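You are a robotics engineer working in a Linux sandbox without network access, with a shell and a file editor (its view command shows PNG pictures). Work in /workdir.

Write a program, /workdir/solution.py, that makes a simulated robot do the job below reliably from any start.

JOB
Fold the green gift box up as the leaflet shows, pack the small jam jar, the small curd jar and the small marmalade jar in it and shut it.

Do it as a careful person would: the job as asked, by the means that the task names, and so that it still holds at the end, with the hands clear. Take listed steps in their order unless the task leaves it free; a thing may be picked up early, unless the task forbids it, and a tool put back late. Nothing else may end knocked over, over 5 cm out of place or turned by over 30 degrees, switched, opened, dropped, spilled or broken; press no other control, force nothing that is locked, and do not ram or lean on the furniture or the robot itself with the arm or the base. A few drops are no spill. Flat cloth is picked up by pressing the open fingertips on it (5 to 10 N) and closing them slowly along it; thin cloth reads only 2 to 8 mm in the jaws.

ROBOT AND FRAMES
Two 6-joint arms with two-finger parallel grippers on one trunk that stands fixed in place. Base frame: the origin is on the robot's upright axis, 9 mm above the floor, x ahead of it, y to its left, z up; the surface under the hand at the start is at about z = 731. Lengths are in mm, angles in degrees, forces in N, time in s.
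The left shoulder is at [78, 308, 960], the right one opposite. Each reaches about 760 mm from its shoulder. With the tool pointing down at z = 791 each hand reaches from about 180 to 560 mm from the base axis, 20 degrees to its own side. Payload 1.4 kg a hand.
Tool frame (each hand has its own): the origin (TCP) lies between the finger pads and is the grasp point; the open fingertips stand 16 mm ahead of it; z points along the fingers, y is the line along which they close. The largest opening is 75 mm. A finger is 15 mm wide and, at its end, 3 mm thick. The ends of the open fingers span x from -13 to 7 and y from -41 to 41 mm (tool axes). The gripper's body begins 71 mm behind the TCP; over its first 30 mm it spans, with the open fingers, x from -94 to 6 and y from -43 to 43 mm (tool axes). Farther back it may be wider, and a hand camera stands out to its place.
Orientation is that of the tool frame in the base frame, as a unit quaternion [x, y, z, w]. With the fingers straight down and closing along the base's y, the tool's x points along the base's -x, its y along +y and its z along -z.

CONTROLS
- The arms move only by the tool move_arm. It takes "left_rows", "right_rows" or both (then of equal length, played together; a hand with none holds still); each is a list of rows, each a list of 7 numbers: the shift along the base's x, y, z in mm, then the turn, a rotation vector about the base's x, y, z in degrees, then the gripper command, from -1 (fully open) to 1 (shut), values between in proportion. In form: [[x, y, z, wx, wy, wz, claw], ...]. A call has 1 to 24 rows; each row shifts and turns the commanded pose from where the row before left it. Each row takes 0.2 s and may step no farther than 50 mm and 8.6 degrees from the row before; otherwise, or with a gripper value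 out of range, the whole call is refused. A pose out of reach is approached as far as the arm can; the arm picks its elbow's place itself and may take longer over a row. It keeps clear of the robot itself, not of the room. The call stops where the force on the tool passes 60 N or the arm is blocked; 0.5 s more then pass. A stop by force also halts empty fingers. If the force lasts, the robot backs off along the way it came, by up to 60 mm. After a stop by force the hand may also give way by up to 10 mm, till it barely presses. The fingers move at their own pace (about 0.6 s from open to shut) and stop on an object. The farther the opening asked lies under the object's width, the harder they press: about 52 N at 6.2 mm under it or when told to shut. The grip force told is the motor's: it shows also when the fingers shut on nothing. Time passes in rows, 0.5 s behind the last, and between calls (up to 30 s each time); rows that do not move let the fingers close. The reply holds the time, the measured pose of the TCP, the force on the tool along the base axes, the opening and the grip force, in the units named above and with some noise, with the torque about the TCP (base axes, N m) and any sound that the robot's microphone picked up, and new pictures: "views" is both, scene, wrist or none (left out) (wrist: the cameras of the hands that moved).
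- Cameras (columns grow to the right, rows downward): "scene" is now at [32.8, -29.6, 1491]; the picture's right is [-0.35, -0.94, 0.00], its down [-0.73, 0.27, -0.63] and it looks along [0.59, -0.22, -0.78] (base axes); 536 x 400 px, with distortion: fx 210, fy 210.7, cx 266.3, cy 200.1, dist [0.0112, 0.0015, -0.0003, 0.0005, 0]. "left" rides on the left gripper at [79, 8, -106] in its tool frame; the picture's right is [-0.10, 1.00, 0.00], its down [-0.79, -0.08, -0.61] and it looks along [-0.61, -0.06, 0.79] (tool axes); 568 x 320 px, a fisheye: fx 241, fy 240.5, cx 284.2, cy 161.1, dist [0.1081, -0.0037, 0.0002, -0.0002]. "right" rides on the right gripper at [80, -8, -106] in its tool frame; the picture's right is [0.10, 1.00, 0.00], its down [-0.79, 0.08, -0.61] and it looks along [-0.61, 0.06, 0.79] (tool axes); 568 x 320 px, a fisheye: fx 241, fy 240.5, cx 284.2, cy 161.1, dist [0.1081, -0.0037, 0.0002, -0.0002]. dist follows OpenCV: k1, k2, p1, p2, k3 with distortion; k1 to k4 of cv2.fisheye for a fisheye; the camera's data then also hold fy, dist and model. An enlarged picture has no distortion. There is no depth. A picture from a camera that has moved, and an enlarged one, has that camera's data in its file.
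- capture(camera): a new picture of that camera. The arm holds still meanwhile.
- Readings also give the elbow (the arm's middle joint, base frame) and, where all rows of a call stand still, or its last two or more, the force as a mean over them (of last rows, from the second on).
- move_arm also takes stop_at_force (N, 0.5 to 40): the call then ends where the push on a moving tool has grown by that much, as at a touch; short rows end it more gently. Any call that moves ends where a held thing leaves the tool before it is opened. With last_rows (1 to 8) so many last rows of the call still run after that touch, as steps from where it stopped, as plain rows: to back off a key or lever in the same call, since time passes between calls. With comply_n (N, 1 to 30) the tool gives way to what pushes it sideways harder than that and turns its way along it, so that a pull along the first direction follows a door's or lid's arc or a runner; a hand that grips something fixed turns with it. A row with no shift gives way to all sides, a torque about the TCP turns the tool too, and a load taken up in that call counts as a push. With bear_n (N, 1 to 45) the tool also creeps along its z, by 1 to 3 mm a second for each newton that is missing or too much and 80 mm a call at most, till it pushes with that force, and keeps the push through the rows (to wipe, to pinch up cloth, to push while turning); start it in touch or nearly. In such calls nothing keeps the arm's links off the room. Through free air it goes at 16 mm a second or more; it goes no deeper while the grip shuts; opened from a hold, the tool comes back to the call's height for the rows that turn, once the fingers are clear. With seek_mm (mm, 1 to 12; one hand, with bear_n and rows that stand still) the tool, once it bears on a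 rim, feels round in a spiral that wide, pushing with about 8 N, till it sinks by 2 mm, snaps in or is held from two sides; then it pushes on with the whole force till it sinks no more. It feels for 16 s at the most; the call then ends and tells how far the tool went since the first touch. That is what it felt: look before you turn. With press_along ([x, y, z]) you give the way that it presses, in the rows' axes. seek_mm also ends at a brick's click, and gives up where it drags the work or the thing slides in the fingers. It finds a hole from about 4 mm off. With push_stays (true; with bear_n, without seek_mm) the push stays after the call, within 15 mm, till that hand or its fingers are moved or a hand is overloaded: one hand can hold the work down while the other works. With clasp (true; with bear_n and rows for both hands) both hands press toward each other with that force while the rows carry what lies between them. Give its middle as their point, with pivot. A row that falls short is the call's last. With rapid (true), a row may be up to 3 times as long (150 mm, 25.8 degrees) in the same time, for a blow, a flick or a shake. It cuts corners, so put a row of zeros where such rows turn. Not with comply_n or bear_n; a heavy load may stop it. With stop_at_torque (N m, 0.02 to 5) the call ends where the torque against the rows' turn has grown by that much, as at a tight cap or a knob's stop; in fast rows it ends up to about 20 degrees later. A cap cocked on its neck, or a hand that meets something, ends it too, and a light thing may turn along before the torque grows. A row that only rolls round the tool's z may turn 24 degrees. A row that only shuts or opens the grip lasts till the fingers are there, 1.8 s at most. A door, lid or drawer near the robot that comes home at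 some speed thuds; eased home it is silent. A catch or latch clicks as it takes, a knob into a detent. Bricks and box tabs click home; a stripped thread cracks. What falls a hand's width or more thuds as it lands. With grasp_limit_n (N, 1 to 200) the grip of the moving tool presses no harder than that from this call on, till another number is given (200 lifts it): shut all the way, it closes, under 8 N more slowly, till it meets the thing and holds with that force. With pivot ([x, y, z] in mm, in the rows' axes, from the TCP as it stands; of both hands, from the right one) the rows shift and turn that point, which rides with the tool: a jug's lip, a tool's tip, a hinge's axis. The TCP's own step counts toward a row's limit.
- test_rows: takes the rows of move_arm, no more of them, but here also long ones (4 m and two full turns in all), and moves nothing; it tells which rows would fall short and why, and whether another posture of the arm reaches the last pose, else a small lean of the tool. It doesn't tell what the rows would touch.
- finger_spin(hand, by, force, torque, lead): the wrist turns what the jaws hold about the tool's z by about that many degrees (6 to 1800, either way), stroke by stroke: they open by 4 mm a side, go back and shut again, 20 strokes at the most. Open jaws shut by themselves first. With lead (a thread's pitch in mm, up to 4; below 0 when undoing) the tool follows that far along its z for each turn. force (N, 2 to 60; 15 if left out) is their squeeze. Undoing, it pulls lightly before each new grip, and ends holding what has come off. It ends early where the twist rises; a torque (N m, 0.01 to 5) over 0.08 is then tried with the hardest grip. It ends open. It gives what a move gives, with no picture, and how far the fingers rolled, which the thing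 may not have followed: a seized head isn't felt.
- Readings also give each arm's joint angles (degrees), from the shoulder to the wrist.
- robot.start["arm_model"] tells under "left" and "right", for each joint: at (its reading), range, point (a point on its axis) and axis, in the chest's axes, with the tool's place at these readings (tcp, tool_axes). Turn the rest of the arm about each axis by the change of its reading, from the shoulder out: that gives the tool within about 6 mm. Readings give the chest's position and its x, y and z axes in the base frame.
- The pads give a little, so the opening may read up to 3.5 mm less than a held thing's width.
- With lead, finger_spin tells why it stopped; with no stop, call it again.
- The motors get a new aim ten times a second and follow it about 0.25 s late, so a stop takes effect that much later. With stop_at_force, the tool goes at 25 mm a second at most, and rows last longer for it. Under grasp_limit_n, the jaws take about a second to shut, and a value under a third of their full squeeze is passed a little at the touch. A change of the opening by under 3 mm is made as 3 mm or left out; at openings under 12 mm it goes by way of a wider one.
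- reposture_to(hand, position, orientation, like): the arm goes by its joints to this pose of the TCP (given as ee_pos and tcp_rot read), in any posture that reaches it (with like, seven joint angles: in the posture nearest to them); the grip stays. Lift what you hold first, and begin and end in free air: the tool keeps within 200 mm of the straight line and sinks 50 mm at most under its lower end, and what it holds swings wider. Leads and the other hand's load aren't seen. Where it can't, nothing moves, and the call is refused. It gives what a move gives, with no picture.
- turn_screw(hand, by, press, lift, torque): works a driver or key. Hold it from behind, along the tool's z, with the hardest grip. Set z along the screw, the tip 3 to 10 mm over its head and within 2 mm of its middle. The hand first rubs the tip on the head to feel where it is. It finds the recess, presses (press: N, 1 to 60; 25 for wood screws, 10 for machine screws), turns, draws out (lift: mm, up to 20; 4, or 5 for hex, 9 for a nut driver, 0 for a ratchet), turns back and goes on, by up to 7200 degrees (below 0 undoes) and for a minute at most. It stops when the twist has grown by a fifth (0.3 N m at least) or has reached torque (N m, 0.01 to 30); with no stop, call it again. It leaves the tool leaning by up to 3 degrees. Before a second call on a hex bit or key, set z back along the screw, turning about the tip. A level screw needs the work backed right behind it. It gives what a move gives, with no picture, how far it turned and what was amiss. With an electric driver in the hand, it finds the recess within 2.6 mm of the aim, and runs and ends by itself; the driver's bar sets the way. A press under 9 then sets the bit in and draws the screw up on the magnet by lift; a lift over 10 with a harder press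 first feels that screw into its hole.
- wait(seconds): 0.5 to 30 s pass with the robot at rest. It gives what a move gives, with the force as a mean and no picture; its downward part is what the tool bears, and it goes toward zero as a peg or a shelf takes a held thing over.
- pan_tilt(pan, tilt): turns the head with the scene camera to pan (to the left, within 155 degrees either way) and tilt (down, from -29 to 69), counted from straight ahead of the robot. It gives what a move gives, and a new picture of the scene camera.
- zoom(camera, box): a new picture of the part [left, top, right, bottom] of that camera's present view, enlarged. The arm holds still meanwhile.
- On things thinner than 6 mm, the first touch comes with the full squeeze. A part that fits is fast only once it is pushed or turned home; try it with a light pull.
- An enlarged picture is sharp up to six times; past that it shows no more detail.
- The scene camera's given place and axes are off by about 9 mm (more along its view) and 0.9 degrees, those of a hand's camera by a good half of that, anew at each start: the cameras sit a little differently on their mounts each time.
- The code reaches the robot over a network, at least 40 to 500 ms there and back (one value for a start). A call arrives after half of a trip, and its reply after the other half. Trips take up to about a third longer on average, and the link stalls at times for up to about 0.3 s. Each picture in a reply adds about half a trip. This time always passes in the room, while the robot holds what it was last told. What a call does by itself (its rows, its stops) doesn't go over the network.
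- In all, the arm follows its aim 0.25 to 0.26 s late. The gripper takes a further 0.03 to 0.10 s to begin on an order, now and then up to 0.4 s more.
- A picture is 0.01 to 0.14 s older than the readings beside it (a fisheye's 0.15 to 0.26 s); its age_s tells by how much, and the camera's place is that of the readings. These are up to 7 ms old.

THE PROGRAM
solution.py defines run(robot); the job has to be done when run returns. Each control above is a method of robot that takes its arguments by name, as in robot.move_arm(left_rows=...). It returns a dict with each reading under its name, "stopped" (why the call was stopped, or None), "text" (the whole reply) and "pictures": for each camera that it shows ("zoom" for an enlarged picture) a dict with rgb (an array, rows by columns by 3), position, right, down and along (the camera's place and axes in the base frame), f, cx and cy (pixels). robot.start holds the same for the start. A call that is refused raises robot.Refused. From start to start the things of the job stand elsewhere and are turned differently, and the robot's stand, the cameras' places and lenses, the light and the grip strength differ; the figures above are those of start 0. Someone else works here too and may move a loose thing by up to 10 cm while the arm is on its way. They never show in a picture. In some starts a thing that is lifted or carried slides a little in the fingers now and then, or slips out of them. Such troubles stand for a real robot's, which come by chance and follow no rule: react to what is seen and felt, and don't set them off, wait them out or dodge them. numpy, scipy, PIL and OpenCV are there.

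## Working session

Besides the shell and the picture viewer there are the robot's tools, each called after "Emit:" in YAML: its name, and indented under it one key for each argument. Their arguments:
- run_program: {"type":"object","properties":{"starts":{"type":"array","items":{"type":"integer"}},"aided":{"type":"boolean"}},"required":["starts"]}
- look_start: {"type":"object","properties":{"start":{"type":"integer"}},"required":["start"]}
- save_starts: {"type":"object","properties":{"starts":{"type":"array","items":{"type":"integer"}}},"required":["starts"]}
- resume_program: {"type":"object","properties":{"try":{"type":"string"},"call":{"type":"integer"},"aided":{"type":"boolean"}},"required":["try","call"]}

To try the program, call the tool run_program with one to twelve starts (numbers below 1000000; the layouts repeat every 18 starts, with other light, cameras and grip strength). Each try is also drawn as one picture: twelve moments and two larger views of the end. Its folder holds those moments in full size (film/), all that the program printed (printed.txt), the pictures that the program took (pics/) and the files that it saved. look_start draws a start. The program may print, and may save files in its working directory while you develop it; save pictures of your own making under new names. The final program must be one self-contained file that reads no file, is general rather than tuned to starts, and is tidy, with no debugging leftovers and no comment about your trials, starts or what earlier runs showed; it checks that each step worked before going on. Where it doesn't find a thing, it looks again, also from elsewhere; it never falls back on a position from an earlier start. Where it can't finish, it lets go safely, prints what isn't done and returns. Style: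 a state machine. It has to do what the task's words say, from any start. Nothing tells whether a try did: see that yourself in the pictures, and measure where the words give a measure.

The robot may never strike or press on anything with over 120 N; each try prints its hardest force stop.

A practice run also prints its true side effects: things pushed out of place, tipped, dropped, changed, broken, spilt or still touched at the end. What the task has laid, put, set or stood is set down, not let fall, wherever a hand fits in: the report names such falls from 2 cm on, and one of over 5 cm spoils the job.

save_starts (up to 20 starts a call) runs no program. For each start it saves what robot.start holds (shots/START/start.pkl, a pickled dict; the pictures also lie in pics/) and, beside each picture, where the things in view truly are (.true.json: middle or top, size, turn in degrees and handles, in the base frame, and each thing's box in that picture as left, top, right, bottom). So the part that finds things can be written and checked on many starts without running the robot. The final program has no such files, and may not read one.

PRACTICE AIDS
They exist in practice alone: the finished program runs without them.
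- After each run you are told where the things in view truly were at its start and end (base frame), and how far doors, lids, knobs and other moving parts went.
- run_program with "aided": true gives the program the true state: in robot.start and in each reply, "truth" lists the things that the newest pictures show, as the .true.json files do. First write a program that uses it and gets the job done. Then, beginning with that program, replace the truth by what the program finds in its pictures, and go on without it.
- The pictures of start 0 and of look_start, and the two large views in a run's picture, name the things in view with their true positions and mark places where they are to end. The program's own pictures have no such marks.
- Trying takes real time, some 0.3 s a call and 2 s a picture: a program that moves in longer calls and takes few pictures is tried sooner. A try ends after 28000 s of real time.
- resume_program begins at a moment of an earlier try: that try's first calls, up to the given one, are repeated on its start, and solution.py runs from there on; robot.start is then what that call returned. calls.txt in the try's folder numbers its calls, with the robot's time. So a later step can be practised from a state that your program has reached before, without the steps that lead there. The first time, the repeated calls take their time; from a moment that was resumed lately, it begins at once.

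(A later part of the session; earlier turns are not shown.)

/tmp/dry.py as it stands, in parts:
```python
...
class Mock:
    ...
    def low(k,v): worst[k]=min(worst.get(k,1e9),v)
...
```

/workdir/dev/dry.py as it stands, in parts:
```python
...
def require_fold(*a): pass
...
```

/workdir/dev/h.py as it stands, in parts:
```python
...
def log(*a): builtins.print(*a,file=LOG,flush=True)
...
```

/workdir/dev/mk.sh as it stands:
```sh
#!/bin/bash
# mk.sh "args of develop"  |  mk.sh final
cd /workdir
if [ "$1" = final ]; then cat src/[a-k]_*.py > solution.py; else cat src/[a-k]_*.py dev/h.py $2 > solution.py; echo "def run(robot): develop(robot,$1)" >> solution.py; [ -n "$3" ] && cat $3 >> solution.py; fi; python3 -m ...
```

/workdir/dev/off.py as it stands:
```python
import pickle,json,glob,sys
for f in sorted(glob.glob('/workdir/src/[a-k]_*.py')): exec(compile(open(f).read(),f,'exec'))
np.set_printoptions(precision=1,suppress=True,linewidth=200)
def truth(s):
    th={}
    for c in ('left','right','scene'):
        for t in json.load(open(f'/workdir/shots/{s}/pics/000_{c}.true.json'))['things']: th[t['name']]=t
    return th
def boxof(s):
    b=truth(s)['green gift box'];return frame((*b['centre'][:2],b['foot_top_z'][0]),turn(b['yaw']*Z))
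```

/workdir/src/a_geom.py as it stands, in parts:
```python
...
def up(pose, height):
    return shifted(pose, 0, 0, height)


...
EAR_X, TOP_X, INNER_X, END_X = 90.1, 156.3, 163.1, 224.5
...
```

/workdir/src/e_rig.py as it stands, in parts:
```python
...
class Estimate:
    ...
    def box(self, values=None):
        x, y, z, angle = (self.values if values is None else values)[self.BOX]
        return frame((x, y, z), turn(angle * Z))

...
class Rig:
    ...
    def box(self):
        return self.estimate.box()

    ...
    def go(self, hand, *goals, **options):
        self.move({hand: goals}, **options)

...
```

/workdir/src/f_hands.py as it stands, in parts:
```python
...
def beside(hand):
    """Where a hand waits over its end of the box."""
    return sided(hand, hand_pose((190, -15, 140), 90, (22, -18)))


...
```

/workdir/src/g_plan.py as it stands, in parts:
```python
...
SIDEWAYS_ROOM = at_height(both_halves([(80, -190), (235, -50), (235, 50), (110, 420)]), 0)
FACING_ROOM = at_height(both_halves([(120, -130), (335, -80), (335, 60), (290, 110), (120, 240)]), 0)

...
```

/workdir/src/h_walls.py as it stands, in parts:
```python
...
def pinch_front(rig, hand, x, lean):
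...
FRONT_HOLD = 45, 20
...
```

```bash
cd /workdir && cat > dev/ed.py <<'EOF'
import os
class F:
    def __init__(s,n): s.p=[f'/workdir/src/{f}' for f in os.listdir('/workdir/src') if f.startswith(n)][0] if '/' not in n else n;s.s=open(s.p).read()
    def rep(s,a,b):
        assert a in s.s,a
        s.s=s.s.replace(a,b);open(s.p,'w').write(s.s);return s
    def cut(s,a,b,new):
        i=s.s.index(a);j=s.s.index(b,i) if b else len(s.s);s.s=s.s[:i]+new+s.s[j:];open(s.p,'w').write(s.s);return s
EOF
python3 - <<'EOF'
import sys;sys.path.insert(0,'dev')
from ed import F
f=F('h_')
f.rep('''    require_fold(rig, f"{hand} outer", 25, 80)
''','''    rig.go(hand, up(low(END_X + 25), 50), up(low(END_X + 15), 125), beside(hand))
    require_fold(rig, f"{hand} outer", 25, 80)
''')
f.rep('FRONT_HOLD = 45, 20\n\n\n','')
f.rep('pinch_front(rig, "left", *FRONT_HOLD)','pinch_front(rig, "left", 45, 32)').rep('"left", 90, *FRONT_HOLD)','"left", 90, 45, 32)').rep('*FRONT_HOLD','45, 22')
f.rep('''90, (0, 60 - wall)))''','''90, (0, upright - wall)))''')
f.rep('''    name = f"{hand} back ear"

''','''    name, upright = f"{hand} back ear", np.interp(rig.box[0, 3], (410, 470), (60, 42))

''')
EOF
python3 dev/dry.py "16" PACK v 2>&1 | grep -E 'SIDES|ROLL' | cut -c1-200; python3 dev/dry.py "7" PACK 2>&1 | cut -c1-200
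```

```text
  SIDES pinch_front:150 Lfront=0
  SIDES raise_side:252 Lfront=0
  SIDES raise_side:254 Rri=1
  SIDES raise_side:255 Lfront=1
  SIDES let_go:67 Lfront=1
  SIDES pinch_front:150 Rfront=0
  SIDES raise_side:252 Rfront=0
  SIDES raise_side:254 Lli=2
  SIDES raise_side:255 Rfront=0
  SIDES raise_sides:342 Rfront=0
  SIDES let_go:67 Rfront=0
  LEFT_ROLL hold_back_ear:286 Rrbe=0
  LEFT_ROLL hold_back_ear:288 Rrbe=0
  LEFT_ROLL roll_side:312 Lli=0 Rrbe=0 Llo=0 Llt=0 Llbe=0 Llfe=0
  LEFT_ROLL roll_side:312 Lbottom=5 Llfe=0 Llbe=0 Llo=4 Rrbe=0
  LEFT_ROLL roll_side:315 Llfe=0 Llbe=0 Rrbe=0
  LEFT_ROLL roll_side:316 Llfe=0 Llbe=0 Llo=4 Rrbe=0
  LEFT_ROLL roll_side:317 Lbottom=0 Llfe=1 Llbe=2 Llo=0 Rrbe=0
  LEFT_ROLL roll_side:318 Lbottom=2 Llo=0 Rrbe=0
  LEFT_ROLL let_go:67 Rrbe=0
  LEFT_ROLL roll_side:329 Llt=0 Lli=0 Llo=1
  LEFT_ROLL lift_off:60 Llo=1 Llt=0 Lli=0
  RIGHT_ROLL pinch_front:150 Lfront=0
  RIGHT_ROLL roll_right_side:355 Lfront=0
  RIGHT_ROLL roll_side:312 Lfront=0 Rri=0 Rro=0 Rrt=0 Rrfe=1 Rrbe=0
  RIGHT_ROLL roll_side:312 Lfront=0 Rrfe=0 Rrbe=0 Rro=3
  RIGHT_ROLL roll_side:315 Lfront=0 Rrfe=0 Rrbe=0 Rro=3
  RIGHT_ROLL roll_side:316 Lfront=0 Rrfe=0 Rrbe=0 Rro=2
  RIGHT_ROLL roll_side:317 Lfront=0 Rbottom=1 Rrfe=2 Rrbe=1 Rro=0
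  RIGHT_ROLL roll_side:318 Lfront=0 Rbottom=4 Rro=0
  RIGHT_ROLL let_go:67 Lfront=0
  RIGHT_ROLL roll_side:329 Rrt=0 Rri=0 Rro=2
  RIGHT_ROLL lift_off:60 Rro=2 Rrt=0 Rri=0
== 7 [445.   0.] -172 [450.   0.] -90 slides 2.8 calls 233 rows 1239 looks 54
  PLACE slide_blank:170 Rjm=6
  BACK raise_back:122 hands=17
  SIDES raise_side:254 Ljar=7
```

```bash
cd /workdir && sed -i 's/(335, -80), (335, 60), (290, 110), (120, 240)/(345, -80), (345, 70), (295, 115), (120, 240)/' src/g_plan.py && cat > dev/sm.sh <<'EOF'
#!/bin/bash
# sm.sh RUN [v]
for d in /workdir/runs/$1*; do echo "== $(basename $d)"; if [ -n "$2" ]; then grep -E '^(STATE|!!|END|  !)|LOST' $d/log.txt; else grep -E '^(!!|END|  !)|LOST' $d/log.txt | grep -v 'heard: click'; fi | sed -E 's/ +/ /g; s/Trying to //' | cut -c1-170; done
EOF
chmod +x dev/sm.sh; dev/mk.sh "most=2"
```

```text
(no output)
```

Emit:
run_program:
  starts: [0,1,2,3,5,8,9,10]
  aided: true

```text
start 0: the program ran to its end; ended at 90 s after 59 calls; force stops 0; side effects: none; picture: runs/098_start0/film.png
truly, at the start (base frame, mm): green gift box middle [461.0, -156.0, 733.0], turned -66.0 degrees; small jam jar middle [639.0, 136.0, 751.0], turned -176.0 degrees; green gift box inside top [465.0, -155.0, 734.0], turned -66.0 degrees; small curd jar middle [380.0, 135.0, 751.0], turned -108.0 degrees; small marmalade jar middle [583.0, -428.0, 751.0], turned -117.0 degrees; green gift box front wall middle [385.0, -190.0, 733.0], turned to 0.0 degrees (shut 90.0, open 0.0); green gift box right front ear middle [432.0, -292.0, 733.0], turned to -0.0 degrees (shut 90.0, open 0.0); green gift box left front ear middle [341.0, -87.0, 733.0], turned to -0.0 degrees (shut 90.0, open 0.0); green gift box right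 outer wall middle [512.0, -271.0, 733.0], turned to -0.0 degrees (shut 90.0, open 0.0); green gift box right wall top middle [526.0, -303.0, 733.0], turned to -0.0 degrees (shut 90.0, open 0.0); green gift box left outer wall middle [410.0, -42.0, 733.0], turned to -0.0 degrees (shut 90.0, open 0.0); green gift box right inner wall middle [540.0, -334.0, 733.0], turned to -0.0 degrees (shut 90.0, open 0.0); green gift box left wall top middle [396.0, -10.0, 733.0], turned to -0.0 degrees (shut 90.0, open 0.0); green gift box back wall middle [537.0, -123.0, 733.0], turned to -0.0 degrees (shut 90.0, open 0.0); green gift box right back ear middle [581.0, -226.0, 733.0], turned to 0.0 degrees (shut 90.0, open 0.0); green gift box left inner wall middle [382.0, 21.0, 733.0], turned to -0.0 degrees (shut 90.0, open 0.0)
truly, at the end (base frame, mm): green gift box middle [461.0, -156.0, 733.0], turned -66.0 degrees; small jam jar middle [707.0, 122.0, 751.0], turned -161.0 degrees; green gift box inside top [465.0, -155.0, 734.0], turned -66.0 degrees; small curd jar middle [419.0, 423.0, 751.0], turned -61.0 degrees; small marmalade jar middle [583.0, -428.0, 751.0], turned -117.0 degrees; green gift box left lid wing middle [568.0, 6.0, 733.0], turned to 0.0 degrees (shut 90.0, open 0.0); green gift box tuck flap middle [682.0, -58.0, 733.0], turned to -0.0 degrees (shut 90.0, open 0.0); green gift box left back ear middle [490.0, -21.0, 733.0], turned to 0.0 degrees (shut 90.0, open 0.0); green gift box lid middle [611.0, -90.0, 733.0], turned to -0.0 degrees (shut 90.0, open 0.0); green gift box left inner wall middle [382.0, 21.0, 733.0], turned to -0.0 degrees (shut 90.0, open 0.0); green gift box back wall middle [537.0, -123.0, 733.0], turned to -0.0 degrees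 (shut 90.0, open 0.0); green gift box left wall top middle [396.0, -10.0, 733.0], turned to -0.0 degrees (shut 90.0, open 0.0); green gift box left outer wall middle [410.0, -42.0, 733.0], turned to -0.0 degrees (shut 90.0, open 0.0); green gift box right front ear middle [432.0, -292.0, 733.0], turned to -0.0 degrees (shut 90.0, open 0.0); green gift box right lid wing middle [654.0, -186.0, 733.0], turned to 0.0 degrees (shut 90.0, open 0.0); green gift box front wall middle [385.0, -190.0, 733.0], turned to 0.0 degrees (shut 90.0, open 0.0)
truly, parts that move: green gift box front wall turns from 90 (shut) to 0 (open) degrees: 0 at the start, 0 to 0 on the way, 0 at the end; green gift box right front ear turns from 90 (shut) to 0 (open) degrees: -0 at the start, -0 to -0 on the way, -0 at the end; green gift box left front ear turns from 90 (shut) to 0 (open) degrees: -0 at the start, -0 to -0 on the way, -0 at the end; green gift box right outer wall turns from 90 (shut) to 0 (open) degrees: -0 at the start, -0 to -0 on the way, -0 at the end; green gift box right wall top turns from 90 (shut) to 0 (open) degrees: -0 at the start, -0 to -0 on the way, -0 at the end; green gift box left outer wall turns from 90 (shut) to 0 (open) degrees: -0 at the start, -0 to -0 on the way, -0 at the end; green gift box right inner wall turns from 90 (shut) to 0 (open) degrees: -0 at the start, -0 to -0 on the way, -0 at the end; green gift box left wall top turns from 90 (shut) to 0 (open) degrees: -0 at the start, -0 to -0 on the way, -0 at the end
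Trying to stand the jars aside: the left hand holds no jar.
Trying to stand the jars aside: the left hand holds no jar.

start 1: the program ran to its end; ended at 965 s after 471 calls; force stops 0; side effects: none; picture: runs/098_start1/film.png
truly, at the start (base frame, mm): green gift box middle [438.0, -99.0, 743.0], turned -97.0 degrees; small jam jar middle [556.0, 197.0, 762.0], turned -104.0 degrees; green gift box inside top [442.0, -100.0, 745.0], turned -97.0 degrees; small curd jar middle [630.0, 51.0, 762.0], turned 174.0 degrees; small marmalade jar middle [368.0, -463.0, 762.0], turned -37.0 degrees; green gift box right front ear middle [344.0, -201.0, 743.0], turned to -0.0 degrees (shut 90.0, open 0.0); green gift box right wall top middle [419.0, -258.0, 743.0], turned to -0.0 degrees (shut 90.0, open 0.0); green gift box right inner wall middle [415.0, -292.0, 743.0], turned to -0.0 degrees (shut 90.0, open 0.0); green gift box right outer wall middle [423.0, -223.0, 743.0], turned to -0.0 degrees (shut 90.0, open 0.0); green gift box right back ear middle [506.0, -221.0, 743.0], turned to 0.0 degrees (shut 90.0, open 0.0); green gift box front wall middle [356.0, -89.0, 743.0], turned to 0.0 degrees (shut 90.0, open 0.0); green gift box back wall middle [521.0, -109.0, 743.0], turned to -0.0 degrees (shut 90.0, open 0.0); green gift box right lid wing middle [589.0, -223.0, 743.0], turned to 0.0 degrees (shut 90.0, open 0.0); green gift box lid middle [602.0, -119.0, 743.0], turned to -0.0 degrees (shut 90.0, open 0.0); green gift box left front ear middle [371.0, 22.0, 743.0], turned to -0.0 degrees (shut 90.0, open 0.0); green gift box left outer wall middle [453.0, 25.0, 743.0], turned to -0.0 degrees (shut 90.0, open 0.0)
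truly, at the end (base frame, mm): green gift box middle [412.0, -2.0, 743.0], turned -86.0 degrees; small jam jar middle [415.0, -1.0, 765.0], turned -178.0 degrees; small curd jar middle [398.0, 48.0, 765.0], turned 112.0 degrees; small marmalade jar middle [397.0, -55.0, 765.0], turned 84.0 degrees; green gift box left wall top middle [405.0, 88.0, 806.0], turned to 93.7 degrees (shut 90.0, open 0.0); green gift box right wall top middle [418.0, -92.0, 806.0], turned to 93.5 degrees (shut 90.0, open 0.0); green gift box left lid wing middle [402.0, 80.0, 802.0], turned to 88.6 degrees (shut 90.0, open 0.0); green gift box right lid wing middle [413.0, -85.0, 802.0], turned to 88.6 degrees (shut 90.0, open 0.0); green gift box left outer wall middle [405.0, 91.0, 775.0], turned to 89.6 degrees (shut 90.0, open 0.0); green gift box right outer wall middle [418.0, -95.0, 775.0], turned to 89.6 degrees (shut 90.0, open 0.0); green gift box left inner wall middle [406.0, 84.0, 775.0], turned to 85.6 degrees (shut 90.0, open 0.0); green gift box right inner wall middle [418.0, -88.0, 775.0], turned to 85.9 degrees (shut 90.0, open 0.0); green gift box tuck flap middle [345.0, -7.0, 826.0], turned to 52.2 degrees (shut 90.0, open 0.0); green gift box lid middle [415.0, -2.0, 824.0], turned to 69.0 degrees (shut 90.0, open 0.0); green gift box front wall middle [361.0, -5.0, 775.0], turned to 90.8 degrees (shut 90.0, open 0.0); green gift box back wall middle [463.0, 2.0, 775.0], turned to 90.7 degrees (shut 90.0, open 0.0)
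truly, parts that move: green gift box right front ear turns from 90 (shut) to 0 (open) degrees: -0 at the start, -72.1 to 172 on the way, 89.5 at the end; green gift box right wall top turns from 90 (shut) to 0 (open) degrees: -0 at the start, -0 to 99.4 on the way, 93.5 at the end; green gift box right inner wall turns from 90 (shut) to 0 (open) degrees: -0 at the start, -0 to 110.5 on the way, 85.9 at the end; green gift box right outer wall turns from 90 (shut) to 0 (open) degrees: -0 at the start, -0 to 90.4 on the way, 89.6 at the end; green gift box right back ear turns from 90 (shut) to 0 (open) degrees: 0 at the start, -74.8 to 169.4 on the way, 89.5 at the end; green gift box front wall turns from 90 (shut) to 0 (open) degrees: 0 at the start, 0 to 160.3 on the way, 90.8 at the end; green gift box back wall turns from 90 (shut) to 0 (open) degrees: -0 at the start, -0 to 160.7 on the way, 90.7 at the end; green gift box right lid wing turns from 90 (shut) to 0 (open) degrees: 0 at the start, 0 to 104.8 on the way, 88.6 at the end
Trying to shut the lid: the lid panel stands at 67 degrees.
Trying to shut the lid: the left hand can't reach its place.

start 2: the program ran to its end; ended at 1004 s after 508 calls; force stops 0; side effects: none; picture: runs/098_start2/film.png
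truly, at the start (base frame, mm): green gift box middle [446.0, -197.0, 733.0], turned -129.0 degrees; small jam jar middle [556.0, 102.0, 752.0], turned -146.0 degrees; green gift box inside top [449.0, -200.0, 735.0], turned -129.0 degrees; small curd jar middle [480.0, 118.0, 752.0], turned 80.0 degrees; small marmalade jar middle [563.0, -426.0, 752.0], turned -140.0 degrees; green gift box right wall top middle [346.0, -321.0, 733.0], turned to -0.0 degrees (shut 90.0, open 0.0); green gift box right outer wall middle [368.0, -294.0, 733.0], turned to -0.0 degrees (shut 90.0, open 0.0); green gift box right inner wall middle [324.0, -348.0, 733.0], turned to -0.0 degrees (shut 90.0, open 0.0); green gift box right front ear middle [312.0, -233.0, 733.0], turned to -0.0 degrees (shut 90.0, open 0.0); green gift box right back ear middle [439.0, -336.0, 733.0], turned to 0.0 degrees (shut 90.0, open 0.0); green gift box front wall middle [382.0, -145.0, 733.0], turned to 0.0 degrees (shut 90.0, open 0.0); green gift box back wall middle [511.0, -249.0, 733.0], turned to -0.0 degrees (shut 90.0, open 0.0); green gift box right lid wing middle [508.0, -382.0, 733.0], turned to 0.0 degrees (shut 90.0, open 0.0); green gift box lid middle [574.0, -301.0, 733.0], turned to -0.0 degrees (shut 90.0, open 0.0); green gift box left front ear middle [454.0, -58.0, 733.0], turned to -0.0 degrees (shut 90.0, open 0.0); green gift box left outer wall middle [525.0, -100.0, 733.0], turned to -0.0 degrees (shut 90.0, open 0.0)
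truly, at the end (base frame, mm): green gift box middle [408.0, 6.0, 733.0], turned -81.0 degrees; small jam jar middle [390.0, 52.0, 755.0], turned 154.0 degrees; green gift box inside top [412.0, 6.0, 735.0], turned -81.0 degrees; small curd jar middle [412.0, 7.0, 755.0], turned 20.0 degrees; small marmalade jar middle [400.0, -41.0, 755.0], turned -26.0 degrees; green gift box left lid wing middle [391.0, 87.0, 801.0], turned to 88.4 degrees (shut 90.0, open 0.0); green gift box left wall top middle [394.0, 95.0, 796.0], turned to 93.6 degrees (shut 90.0, open 0.0); green gift box right lid wing middle [417.0, -77.0, 801.0], turned to 88.4 degrees (shut 90.0, open 0.0); green gift box right wall top middle [422.0, -83.0, 796.0], turned to 93.7 degrees (shut 90.0, open 0.0); green gift box left outer wall middle [393.0, 98.0, 765.0], turned to 89.6 degrees (shut 90.0, open 0.0); green gift box right outer wall middle [423.0, -87.0, 765.0], turned to 89.6 degrees (shut 90.0, open 0.0); green gift box tuck flap middle [347.0, -4.0, 834.0], turned to 53.8 degrees (shut 90.0, open 0.0); green gift box left inner wall middle [395.0, 91.0, 765.0], turned to 85.8 degrees (shut 90.0, open 0.0); green gift box right inner wall middle [422.0, -80.0, 765.0], turned to 85.7 degrees (shut 90.0, open 0.0); green gift box lid middle [415.0, 7.0, 821.0], turned to 59.2 degrees (shut 90.0, open 0.0); green gift box front wall middle [357.0, -2.0, 765.0], turned to 90.6 degrees (shut 90.0, open 0.0)
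truly, parts that move: green gift box right wall top turns from 90 (shut) to 0 (open) degrees: -0 at the start, -0 to 98.9 on the way, 93.7 at the end; green gift box right outer wall turns from 90 (shut) to 0 (open) degrees: -0 at the start, -0 to 90.3 on the way, 89.6 at the end; green gift box right inner wall turns from 90 (shut) to 0 (open) degrees: -0 at the start, -0 to 111.3 on the way, 85.7 at the end; green gift box right front ear turns from 90 (shut) to 0 (open) degrees: -0 at the start, -76.2 to 172 on the way, 89.5 at the end; green gift box right back ear turns from 90 (shut) to 0 (open) degrees: 0 at the start, -75.6 to 172 on the way, 89.5 at the end; green gift box front wall turns from 90 (shut) to 0 (open) degrees: 0 at the start, 0 to 160.8 on the way, 90.6 at the end; green gift box back wall turns from 90 (shut) to 0 (open) degrees: -0 at the start, -0 to 160.9 on the way, 91.1 at the end; green gift box right lid wing turns from 90 (shut) to 0 (open) degrees: 0 at the start, 0 to 103.8 on the way, 88.4 at the end
Trying to shut the lid: the lid panel stands at 55 degrees.
Trying to shut the lid: the lid panel stands at 57 degrees.

start 3: the program ran to its end; ended at 126 s after 77 calls; force stops 0; side effects: none; picture: runs/098_start3/film.png
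truly, at the start (base frame, mm): green gift box middle [482.0, 21.0, 738.0], turned -122.0 degrees; small jam jar middle [439.0, 211.0, 757.0], turned -19.0 degrees; green gift box inside top [485.0, 19.0, 740.0], turned -122.0 degrees; small curd jar middle [486.0, 298.0, 757.0], turned 15.0 degrees; small marmalade jar middle [463.0, -326.0, 757.0], turned -56.0 degrees; green gift box left front ear middle [472.0, 160.0, 738.0], turned to -0.0 degrees (shut 90.0, open 0.0); green gift box front wall middle [412.0, 65.0, 738.0], turned to 0.0 degrees (shut 90.0, open 0.0); green gift box right front ear middle [353.0, -31.0, 738.0], turned to -0.0 degrees (shut 90.0, open 0.0); green gift box right inner wall middle [379.0, -143.0, 738.0], turned to -0.0 degrees (shut 90.0, open 0.0); green gift box right wall top middle [397.0, -115.0, 738.0], turned to -0.0 degrees (shut 90.0, open 0.0); green gift box right outer wall middle [416.0, -85.0, 738.0], turned to -0.0 degrees (shut 90.0, open 0.0); green gift box left outer wall middle [548.0, 127.0, 738.0], turned to -0.0 degrees (shut 90.0, open 0.0); green gift box left wall top middle [566.0, 157.0, 738.0], turned to -0.0 degrees (shut 90.0, open 0.0); green gift box left inner wall middle [584.0, 186.0, 738.0], turned to -0.0 degrees (shut 90.0, open 0.0); green gift box right back ear middle [492.0, -117.0, 738.0], turned to 0.0 degrees (shut 90.0, open 0.0); green gift box left back ear middle [610.0, 74.0, 738.0], turned to 0.0 degrees (shut 90.0, open 0.0)
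truly, at the end (base frame, mm): green gift box middle [486.0, 14.0, 738.0], turned -142.0 degrees; small jam jar middle [462.0, 408.0, 757.0], turned 10.0 degrees; green gift box inside top [489.0, 11.0, 740.0], turned -142.0 degrees; small curd jar middle [561.0, 368.0, 757.0], turned 22.0 degrees; small marmalade jar middle [347.0, -419.0, 757.0], turned -76.0 degrees; green gift box right inner wall middle [333.0, -105.0, 738.0], turned to 0.0 degrees (shut 90.0, open 0.0); green gift box right lid wing middle [504.0, -180.0, 738.0], turned to 0.0 degrees (shut 90.0, open 0.0)
truly, parts that move: green gift box left front ear turns from 90 (shut) to 0 (open) degrees: -0 at the start, -0 to -0 on the way, 0 at the end; green gift box front wall turns from 90 (shut) to 0 (open) degrees: 0 at the start, 0 to 0 on the way, -0 at the end; green gift box right front ear turns from 90 (shut) to 0 (open) degrees: -0 at the start, -0 to -0 on the way, 0 at the end; green gift box right inner wall turns from 90 (shut) to 0 (open) degrees: -0 at the start, -0 to -0 on the way, 0 at the end; green gift box right wall top turns from 90 (shut) to 0 (open) degrees: -0 at the start, -0 to -0 on the way, 0 at the end; green gift box right outer wall turns from 90 (shut) to 0 (open) degrees: -0 at the start, -0 to -0 on the way, -0 at the end; green gift box left outer wall turns from 90 (shut) to 0 (open) degrees: -0 at the start, -0 to -0 on the way, 0 at the end; green gift box left wall top turns from 90 (shut) to 0 (open) degrees: -0 at the start, -0 to -0 on the way, 0 at the end
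Trying to slide the blank within reach: the right hand can't reach its place.
Trying to slide the blank within reach: the right hand can't reach its place.

start 5: the program ran to its end; ended at 981 s after 532 calls; force stops 0; side effects: none; picture: runs/098_start5/film.png
truly, at the start (base frame, mm): green gift box middle [425.0, 128.0, 737.0], turned 39.0 degrees; small jam jar middle [357.0, 434.0, 755.0], turned 6.0 degrees; green gift box inside top [422.0, 131.0, 738.0], turned 39.0 degrees; small curd jar middle [539.0, 411.0, 755.0], turned 66.0 degrees; small marmalade jar middle [448.0, -106.0, 755.0], turned -112.0 degrees; green gift box left inner wall middle [274.0, 7.0, 737.0], turned to -0.0 degrees (shut 90.0, open 0.0); green gift box left wall top middle [300.0, 28.0, 737.0], turned to -0.0 degrees (shut 90.0, open 0.0); green gift box left outer wall middle [327.0, 50.0, 737.0], turned to -0.0 degrees (shut 90.0, open 0.0); green gift box left front ear middle [388.0, -6.0, 737.0], turned to -0.0 degrees (shut 90.0, open 0.0); green gift box left back ear middle [286.0, 121.0, 737.0], turned to 0.0 degrees (shut 90.0, open 0.0); green gift box tuck flap middle [273.0, 317.0, 737.0], turned to -0.0 degrees (shut 90.0, open 0.0); green gift box left lid wing middle [240.0, 190.0, 737.0], turned to 0.0 degrees (shut 90.0, open 0.0); green gift box lid middle [321.0, 256.0, 737.0], turned to -0.0 degrees (shut 90.0, open 0.0); green gift box right lid wing middle [403.0, 322.0, 737.0], turned to 0.0 degrees (shut 90.0, open 0.0); green gift box front wall middle [477.0, 64.0, 737.0], turned to 0.0 degrees (shut 90.0, open 0.0); green gift box back wall middle [372.0, 193.0, 737.0], turned to -0.0 degrees (shut 90.0, open 0.0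)
truly, at the end (base frame, mm): green gift box middle [409.0, -17.0, 737.0], turned -79.0 degrees; small jam jar middle [395.0, 33.0, 758.0], turned -99.0 degrees; small curd jar middle [418.0, -14.0, 758.0], turned -27.0 degrees; small marmalade jar middle [407.0, -66.0, 758.0], turned -44.0 degrees; green gift box left lid wing middle [389.0, 64.0, 804.0], turned to 88.4 degrees (shut 90.0, open 0.0); green gift box left wall top middle [392.0, 72.0, 800.0], turned to 93.8 degrees (shut 90.0, open 0.0); green gift box right lid wing middle [420.0, -99.0, 804.0], turned to 88.4 degrees (shut 90.0, open 0.0); green gift box right wall top middle [425.0, -105.0, 800.0], turned to 93.0 degrees (shut 90.0, open 0.0); green gift box tuck flap middle [346.0, -29.0, 838.0], turned to 49.4 degrees (shut 90.0, open 0.0); green gift box left outer wall middle [391.0, 75.0, 769.0], turned to 89.6 degrees (shut 90.0, open 0.0); green gift box right outer wall middle [426.0, -109.0, 769.0], turned to 89.6 degrees (shut 90.0, open 0.0); green gift box left inner wall middle [392.0, 68.0, 769.0], turned to 85.5 degrees (shut 90.0, open 0.0); green gift box right inner wall middle [425.0, -102.0, 769.0], turned to 86.4 degrees (shut 90.0, open 0.0); green gift box lid middle [415.0, -16.0, 824.0], turned to 59.8 degrees (shut 90.0, open 0.0); green gift box front wall middle [358.0, -26.0, 768.0], turned to 90.7 degrees (shut 90.0, open 0.0); green gift box back wall middle [458.0, -7.0, 768.0], turned to 91.1 degrees (shut 90.0, open 0.0)
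truly, parts that move: green gift box left inner wall turns from 90 (shut) to 0 (open) degrees: -0 at the start, -0 to 110.9 on the way, 85.5 at the end; green gift box left wall top turns from 90 (shut) to 0 (open) degrees: -0 at the start, -0 to 96.7 on the way, 93.8 at the end; green gift box left outer wall turns from 90 (shut) to 0 (open) degrees: -0 at the start, -0 to 90.4 on the way, 89.6 at the end; green gift box left front ear turns from 90 (shut) to 0 (open) degrees: -0 at the start, -75.6 to 171.9 on the way, 89.5 at the end; green gift box left back ear turns from 90 (shut) to 0 (open) degrees: 0 at the start, -32.9 to 152.6 on the way, 89.5 at the end; green gift box tuck flap turns from 90 (shut) to 0 (open) degrees: -0 at the start, -0 to 124.5 on the way, 49.4 at the end; green gift box left lid wing turns from 90 (shut) to 0 (open) degrees: 0 at the start, -3.1 to 88.9 on the way, 88.4 at the end; green gift box lid turns from 90 (shut) to 0 (open) degrees: -0 at the start, -56.4 to 86.5 on the way, 59.8 at the end
Trying to shut the lid: the lid panel stands at 57 degrees.
Trying to shut the lid: the lid panel stands at 58 degrees.

start 8: the program ran to its end; ended at 1005 s after 478 calls; force stops 0; side effects: small curd jar was let fall 3 cm into its place; picture: runs/098_start8/film.png
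truly, at the start (base frame, mm): green gift box middle [406.0, -49.0, 736.0], turned -120.0 degrees; small jam jar middle [627.0, 232.0, 754.0], turned -98.0 degrees; green gift box inside top [409.0, -51.0, 737.0], turned -120.0 degrees; small curd jar middle [550.0, 155.0, 754.0], turned 148.0 degrees; small marmalade jar middle [455.0, -306.0, 754.0], turned -94.0 degrees; green gift box right wall top middle [327.0, -187.0, 736.0], turned to -0.0 degrees (shut 90.0, open 0.0); green gift box right inner wall middle [310.0, -217.0, 736.0], turned to -0.0 degrees (shut 90.0, open 0.0); green gift box right outer wall middle [344.0, -157.0, 736.0], turned to -0.0 degrees (shut 90.0, open 0.0); green gift box right back ear middle [421.0, -187.0, 736.0], turned to 0.0 degrees (shut 90.0, open 0.0); green gift box right front ear middle [279.0, -106.0, 736.0], turned to -0.0 degrees (shut 90.0, open 0.0); green gift box right lid wing middle [497.0, -221.0, 736.0], turned to 0.0 degrees (shut 90.0, open 0.0); green gift box back wall middle [478.0, -90.0, 736.0], turned to -0.0 degrees (shut 90.0, open 0.0); green gift box front wall middle [334.0, -8.0, 736.0], turned to 0.0 degrees (shut 90.0, open 0.0); green gift box lid middle [549.0, -130.0, 736.0], turned to -0.0 degrees (shut 90.0, open 0.0); green gift box tuck flap middle [616.0, -169.0, 736.0], turned to -0.0 degrees (shut 90.0, open 0.0); green gift box left back ear middle [533.0, 9.0, 736.0], turned to 0.0 degrees (shut 90.0, open 0.0)
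truly, at the end (base frame, mm): green gift box middle [286.0, 31.0, 736.0], turned -89.0 degrees; small jam jar middle [309.0, 19.0, 757.0], turned -122.0 degrees; green gift box inside top [290.0, 31.0, 737.0], turned -89.0 degrees; small curd jar middle [283.0, 73.0, 757.0], turned 28.0 degrees; small marmalade jar middle [295.0, -27.0, 757.0], turned 1.0 degrees; green gift box right lid wing middle [323.0, -65.0, 850.0], turned to 52.3 degrees (shut 90.0, open 0.0); green gift box left lid wing middle [321.0, 127.0, 850.0], turned to 55.0 degrees (shut 90.0, open 0.0); green gift box right wall top middle [287.0, -59.0, 799.0], turned to 92.4 degrees (shut 90.0, open 0.0); green gift box left wall top middle [285.0, 121.0, 798.0], turned to 93.8 degrees (shut 90.0, open 0.0); green gift box tuck flap middle [321.0, 32.0, 912.0], turned to 64.3 degrees (shut 90.0, open 0.0); green gift box right outer wall middle [287.0, -62.0, 767.0], turned to 89.6 degrees (shut 90.0, open 0.0); green gift box right front ear middle [258.0, -59.0, 766.0], turned to 89.4 degrees (shut 90.0, open 0.0); green gift box right inner wall middle [287.0, -55.0, 768.0], turned to 86.9 degrees (shut 90.0, open 0.0); green gift box left outer wall middle [285.0, 125.0, 767.0], turned to 89.6 degrees (shut 90.0, open 0.0); green gift box left front ear middle [256.0, 121.0, 766.0], turned to 89.4 degrees (shut 90.0, open 0.0); green gift box left inner wall middle [285.0, 118.0, 768.0], turned to 85.5 degrees (shut 90.0, open 0.0)
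truly, parts that move: green gift box right wall top turns from 90 (shut) to 0 (open) degrees: -0 at the start, -0 to 98.9 on the way, 92.4 at the end; green gift box right inner wall turns from 90 (shut) to 0 (open) degrees: -0 at the start, -0 to 109.9 on the way, 86.9 at the end; green gift box right outer wall turns from 90 (shut) to 0 (open) degrees: -0 at the start, -0 to 90.4 on the way, 89.6 at the end; green gift box right back ear turns from 90 (shut) to 0 (open) degrees: 0 at the start, -57.8 to 165.4 on the way, 89.5 at the end; green gift box right front ear turns from 90 (shut) to 0 (open) degrees: -0 at the start, -57.1 to 172 on the way, 89.4 at the end; green gift box right lid wing turns from 90 (shut) to 0 (open) degrees: 0 at the start, -0.1 to 100.1 on the way, 52.3 at the end; green gift box back wall turns from 90 (shut) to 0 (open) degrees: -0 at the start, -0 to 155.8 on the way, 90.9 at the end; green gift box front wall turns from 90 (shut) to 0 (open) degrees: 0 at the start, 0 to 155.6 on the way, 89.5 at the end
Trying to shut the lid: the box doesn't look as it should.
Trying to shut the lid: the right hand can't reach its place.

start 9: the program ran to its end; ended at 1068 s after 477 calls; force stops 0; side effects: none; picture: runs/098_start9/film.png
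truly, at the start (base frame, mm): green gift box middle [476.0, -100.0, 748.0], turned -149.0 degrees; small jam jar middle [593.0, 214.0, 766.0], turned -138.0 degrees; green gift box inside top [478.0, -104.0, 749.0], turned -149.0 degrees; small curd jar middle [416.0, 123.0, 766.0], turned -156.0 degrees; small marmalade jar middle [462.0, -362.0, 766.0], turned 13.0 degrees; green gift box right wall top middle [339.0, -183.0, 748.0], turned to -0.0 degrees (shut 90.0, open 0.0); green gift box right inner wall middle [310.0, -200.0, 748.0], turned to -0.0 degrees (shut 90.0, open 0.0); green gift box right outer wall middle [369.0, -165.0, 748.0], turned to -0.0 degrees (shut 90.0, open 0.0); green gift box right back ear middle [421.0, -228.0, 748.0], turned to 0.0 degrees (shut 90.0, open 0.0); green gift box right front ear middle [337.0, -88.0, 748.0], turned to -0.0 degrees (shut 90.0, open 0.0); green gift box front wall middle [433.0, -29.0, 748.0], turned to 0.0 degrees (shut 90.0, open 0.0); green gift box right lid wing middle [471.0, -295.0, 748.0], turned to 0.0 degrees (shut 90.0, open 0.0); green gift box back wall middle [519.0, -171.0, 748.0], turned to -0.0 degrees (shut 90.0, open 0.0); green gift box left front ear middle [530.0, 28.0, 748.0], turned to -0.0 degrees (shut 90.0, open 0.0); green gift box lid middle [561.0, -241.0, 748.0], turned to -0.0 degrees (shut 90.0, open 0.0); green gift box tuck flap middle [601.0, -308.0, 748.0], turned to -0.0 degrees (shut 90.0, open 0.0)
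truly, at the end (base frame, mm): green gift box middle [404.0, 5.0, 748.0], turned -88.0 degrees; small jam jar middle [409.0, 8.0, 769.0], turned 145.0 degrees; small curd jar middle [392.0, 48.0, 769.0], turned 147.0 degrees; small marmalade jar middle [394.0, -43.0, 769.0], turned 113.0 degrees; green gift box right wall top middle [408.0, -86.0, 811.0], turned to 93.3 degrees (shut 90.0, open 0.0); green gift box left wall top middle [401.0, 95.0, 811.0], turned to 93.9 degrees (shut 90.0, open 0.0); green gift box right lid wing middle [403.0, -78.0, 809.0], turned to 88.5 degrees (shut 90.0, open 0.0); green gift box left lid wing middle [396.0, 87.0, 809.0], turned to 88.5 degrees (shut 90.0, open 0.0); green gift box right outer wall middle [408.0, -89.0, 780.0], turned to 89.6 degrees (shut 90.0, open 0.0); green gift box left outer wall middle [401.0, 98.0, 780.0], turned to 89.6 degrees (shut 90.0, open 0.0); green gift box right inner wall middle [408.0, -82.0, 780.0], turned to 86.0 degrees (shut 90.0, open 0.0); green gift box left inner wall middle [401.0, 91.0, 780.0], turned to 85.5 degrees (shut 90.0, open 0.0); green gift box tuck flap middle [339.0, 2.0, 836.0], turned to 52.6 degrees (shut 90.0, open 0.0); green gift box lid middle [409.0, 5.0, 830.0], turned to 66.0 degrees (shut 90.0, open 0.0); green gift box front wall middle [353.0, 2.0, 779.0], turned to 90.7 degrees (shut 90.0, open 0.0); green gift box back wall middle [455.0, 7.0, 780.0], turned to 91.1 degrees (shut 90.0, open 0.0)
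truly, parts that move: green gift box right wall top turns from 90 (shut) to 0 (open) degrees: -0 at the start, -0 to 99.3 on the way, 93.3 at the end; green gift box right inner wall turns from 90 (shut) to 0 (open) degrees: -0 at the start, -0 to 103.6 on the way, 86 at the end; green gift box right outer wall turns from 90 (shut) to 0 (open) degrees: -0 at the start, -0 to 90.3 on the way, 89.6 at the end; green gift box right back ear turns from 90 (shut) to 0 (open) degrees: 0 at the start, -74.6 to 165.6 on the way, 89.5 at the end; green gift box right front ear turns from 90 (shut) to 0 (open) degrees: -0 at the start, -77.2 to 172 on the way, 89.5 at the end; green gift box front wall turns from 90 (shut) to 0 (open) degrees: 0 at the start, 0 to 161.3 on the way, 90.7 at the end; green gift box right lid wing turns from 90 (shut) to 0 (open) degrees: 0 at the start, 0 to 105.2 on the way, 88.5 at the end; green gift box back wall turns from 90 (shut) to 0 (open) degrees: -0 at the start, -0.1 to 160.8 on the way, 91.1 at the end
Trying to shut the lid: the lid panel stands at 63 degrees.
Trying to shut the lid: the lid panel stands at 63 degrees.

start 10: the program ran to its end; ended at 1064 s after 520 calls; force stops 0; side effects: none; picture: runs/098_start10/film.png
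truly, at the start (base frame, mm): green gift box middle [378.0, 13.0, 750.0], turned -66.0 degrees; small jam jar middle [547.0, 221.0, 768.0], turned -179.0 degrees; green gift box inside top [381.0, 14.0, 751.0], turned -66.0 degrees; small curd jar middle [448.0, 307.0, 768.0], turned 30.0 degrees; small marmalade jar middle [609.0, -188.0, 768.0], turned 60.0 degrees; green gift box right front ear middle [350.0, -124.0, 750.0], turned to -0.0 degrees (shut 90.0, open 0.0); green gift box front wall middle [302.0, -22.0, 750.0], turned to 0.0 degrees (shut 90.0, open 0.0); green gift box right outer wall middle [429.0, -101.0, 750.0], turned to -0.0 degrees (shut 90.0, open 0.0); green gift box right wall top middle [444.0, -133.0, 750.0], turned to -0.0 degrees (shut 90.0, open 0.0); green gift box right inner wall middle [458.0, -164.0, 750.0], turned to -0.0 degrees (shut 90.0, open 0.0); green gift box right back ear middle [498.0, -56.0, 750.0], turned to 0.0 degrees (shut 90.0, open 0.0); green gift box left front ear middle [257.0, 81.0, 750.0], turned to -0.0 degrees (shut 90.0, open 0.0); green gift box back wall middle [454.0, 47.0, 750.0], turned to -0.0 degrees (shut 90.0, open 0.0); green gift box left outer wall middle [326.0, 126.0, 750.0], turned to -0.0 degrees (shut 90.0, open 0.0); green gift box left wall top middle [312.0, 158.0, 750.0], turned to -0.0 degrees (shut 90.0, open 0.0); green gift box left back ear middle [406.0, 149.0, 750.0], turned to 0.0 degrees (shut 90.0, open 0.0)
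truly, at the end (base frame, mm): green gift box middle [434.0, 11.0, 750.0], turned -77.0 degrees; small jam jar middle [434.0, 14.0, 771.0], turned 111.0 degrees; small curd jar middle [410.0, 56.0, 771.0], turned -48.0 degrees; small marmalade jar middle [424.0, -39.0, 771.0], turned 150.0 degrees; green gift box left wall top middle [414.0, 99.0, 812.0], turned to 94.3 degrees (shut 90.0, open 0.0); green gift box left lid wing middle [411.0, 91.0, 816.0], turned to 88.4 degrees (shut 90.0, open 0.0); green gift box right lid wing middle [448.0, -71.0, 816.0], turned to 88.4 degrees (shut 90.0, open 0.0); green gift box right wall top middle [454.0, -77.0, 812.0], turned to 93.8 degrees (shut 90.0, open 0.0); green gift box left outer wall middle [413.0, 102.0, 781.0], turned to 89.6 degrees (shut 90.0, open 0.0); green gift box tuck flap middle [372.0, -3.0, 851.0], turned to 48.8 degrees (shut 90.0, open 0.0); green gift box left inner wall middle [415.0, 95.0, 781.0], turned to 85.1 degrees (shut 90.0, open 0.0); green gift box right outer wall middle [454.0, -80.0, 781.0], turned to 89.6 degrees (shut 90.0, open 0.0); green gift box right inner wall middle [453.0, -73.0, 781.0], turned to 85.5 degrees (shut 90.0, open 0.0); green gift box lid middle [440.0, 13.0, 837.0], turned to 60.2 degrees (shut 90.0, open 0.0); green gift box front wall middle [384.0, 0.0, 781.0], turned to 90.6 degrees (shut 90.0, open 0.0); green gift box back wall middle [484.0, 22.0, 781.0], turned to 91.1 degrees (shut 90.0, open 0.0)
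truly, parts that move: green gift box right front ear turns from 90 (shut) to 0 (open) degrees: -0 at the start, -75.8 to 172 on the way, 89.5 at the end; green gift box front wall turns from 90 (shut) to 0 (open) degrees: 0 at the start, 0 to 160.7 on the way, 90.6 at the end; green gift box right outer wall turns from 90 (shut) to 0 (open) degrees: -0 at the start, -0.1 to 90.3 on the way, 89.6 at the end; green gift box right wall top turns from 90 (shut) to 0 (open) degrees: -0 at the start, -0 to 99.3 on the way, 93.8 at the end; green gift box right inner wall turns from 90 (shut) to 0 (open) degrees: -0 at the start, -0 to 112.5 on the way, 85.5 at the end; green gift box right back ear turns from 90 (shut) to 0 (open) degrees: 0 at the start, -75.6 to 171.9 on the way, 89.5 at the end; green gift box left front ear turns from 90 (shut) to 0 (open) degrees: -0 at the start, -75.8 to 171.9 on the way, 89.5 at the end; green gift box back wall turns from 90 (shut) to 0 (open) degrees: -0 at the start, -0 to 160.7 on the way, 91.1 at the end
Trying to shut the lid: the lid panel stands at 57 degrees.
Trying to shut the lid: the lid panel stands at 58 degrees.
```

```bash
cd /workdir; dev/sm.sh 098
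```

```text
== 098_start0
!! stand the jars aside: the left hand holds no jar.
!! stand the jars aside: the left hand holds no jar.
END 59 State.CLEAR box 461 -156 -66 cpu 5
== 098_start1
 ! 176 the left forearm leant on something, up to 8 N
 ! 177 the left forearm leant on something, up to 8 N
 ! 178 the left forearm leant on something, up to 8 N
!! shut the lid: the lid panel stands at 67 degrees.
!! shut the lid: the left hand can't reach its place.
END 471 State.LID box 412 -2 -86 lt=94 rt=94 lw=89 rw=89 lo=90 ro=90 li=86 ri=86 flap=52 lid=69 front=91 back=91 cpu 134
== 098_start10
 ! 188 the left forearm leant on something, up to 7 N
 ! 189 the left forearm leant on something, up to 7 N
 ! 190 the left forearm leant on something, up to 7 N
!! shut the lid: the lid panel stands at 57 degrees.
!! shut the lid: the lid panel stands at 58 degrees.
END 520 State.LID box 434 11 -77 lt=94 lw=88 rw=88 rt=94 lo=90 flap=49 li=85 ro=90 ri=86 lid=60 front=91 back=91 cpu 148
== 098_start2
 ! 166 the left forearm leant on something, up to 7 N
 ! 167 the left forearm leant on something, up to 7 N
 ! 168 the left forearm leant on something, up to 7 N
!! shut the lid: the lid panel stands at 55 degrees.
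!! shut the lid: the lid panel stands at 57 degrees.
END 508 State.LID box 408 6 -81 lw=88 lt=94 rw=88 rt=94 lo=90 ro=90 flap=54 li=86 ri=86 lid=59 front=91 back=91 cpu 141
== 098_start3
!! slide the blank within reach: the right hand can't reach its place.
!! slide the blank within reach: the right hand can't reach its place.
END 77 State.PLACE box 486 14 -142 cpu 8
== 098_start5
 ! 210 the left forearm leant on something, up to 10 N
 ! 211 the left forearm leant on something, up to 8 N
 ! 212 the left forearm leant on something, up to 8 N
!! shut the lid: the lid panel stands at 57 degrees.
!! shut the lid: the lid panel stands at 58 degrees.
END 532 State.LID box 409 -17 -79 lw=88 lt=94 rw=88 rt=93 flap=49 lo=90 ro=90 li=86 ri=86 lid=60 front=91 back=91 cpu 156
== 098_start8
 ! 189 the left forearm leant on something, up to 7 N
 ! 190 the left forearm leant on something, up to 7 N
 ! 191 the left forearm leant on something, up to 7 N
 ! 291 stopped in row 24 (left hand): the held thing left the tool; the commanded pose is now the measured one
 458 LOST enter_wings #76 [(21, 259), (24, 265)] box 292 26 -87 rw=52 rbe=90 rt=92 lw=55 lbe=90 ro=90 ri=87 lt=94 li=86 lo=90 rfe=89
!! shut the lid: the box doesn't look as it should.
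!! shut the lid: the right hand can't reach its place.
END 478 State.LID box 286 31 -89 rw=52 lw=55 rt=92 lt=94 flap=64 ro=90 rfe=89 ri=87 lo=90 lfe=89 li=86 cpu 105
== 098_start9
 ! 155 the left forearm leant on something, up to 7 N
 ! 156 the left forearm leant on something, up to 7 N
 ! 157 the left forearm leant on something, up to 7 N
!! shut the lid: the lid panel stands at 63 degrees.
!! shut the lid: the lid panel stands at 63 degrees.
END 477 State.LID box 404 5 -88 rt=93 lt=94 rw=88 lw=88 ro=90 lo=90 ri=86 li=86 flap=53 lid=66 front=91 back=91 cpu 146
```

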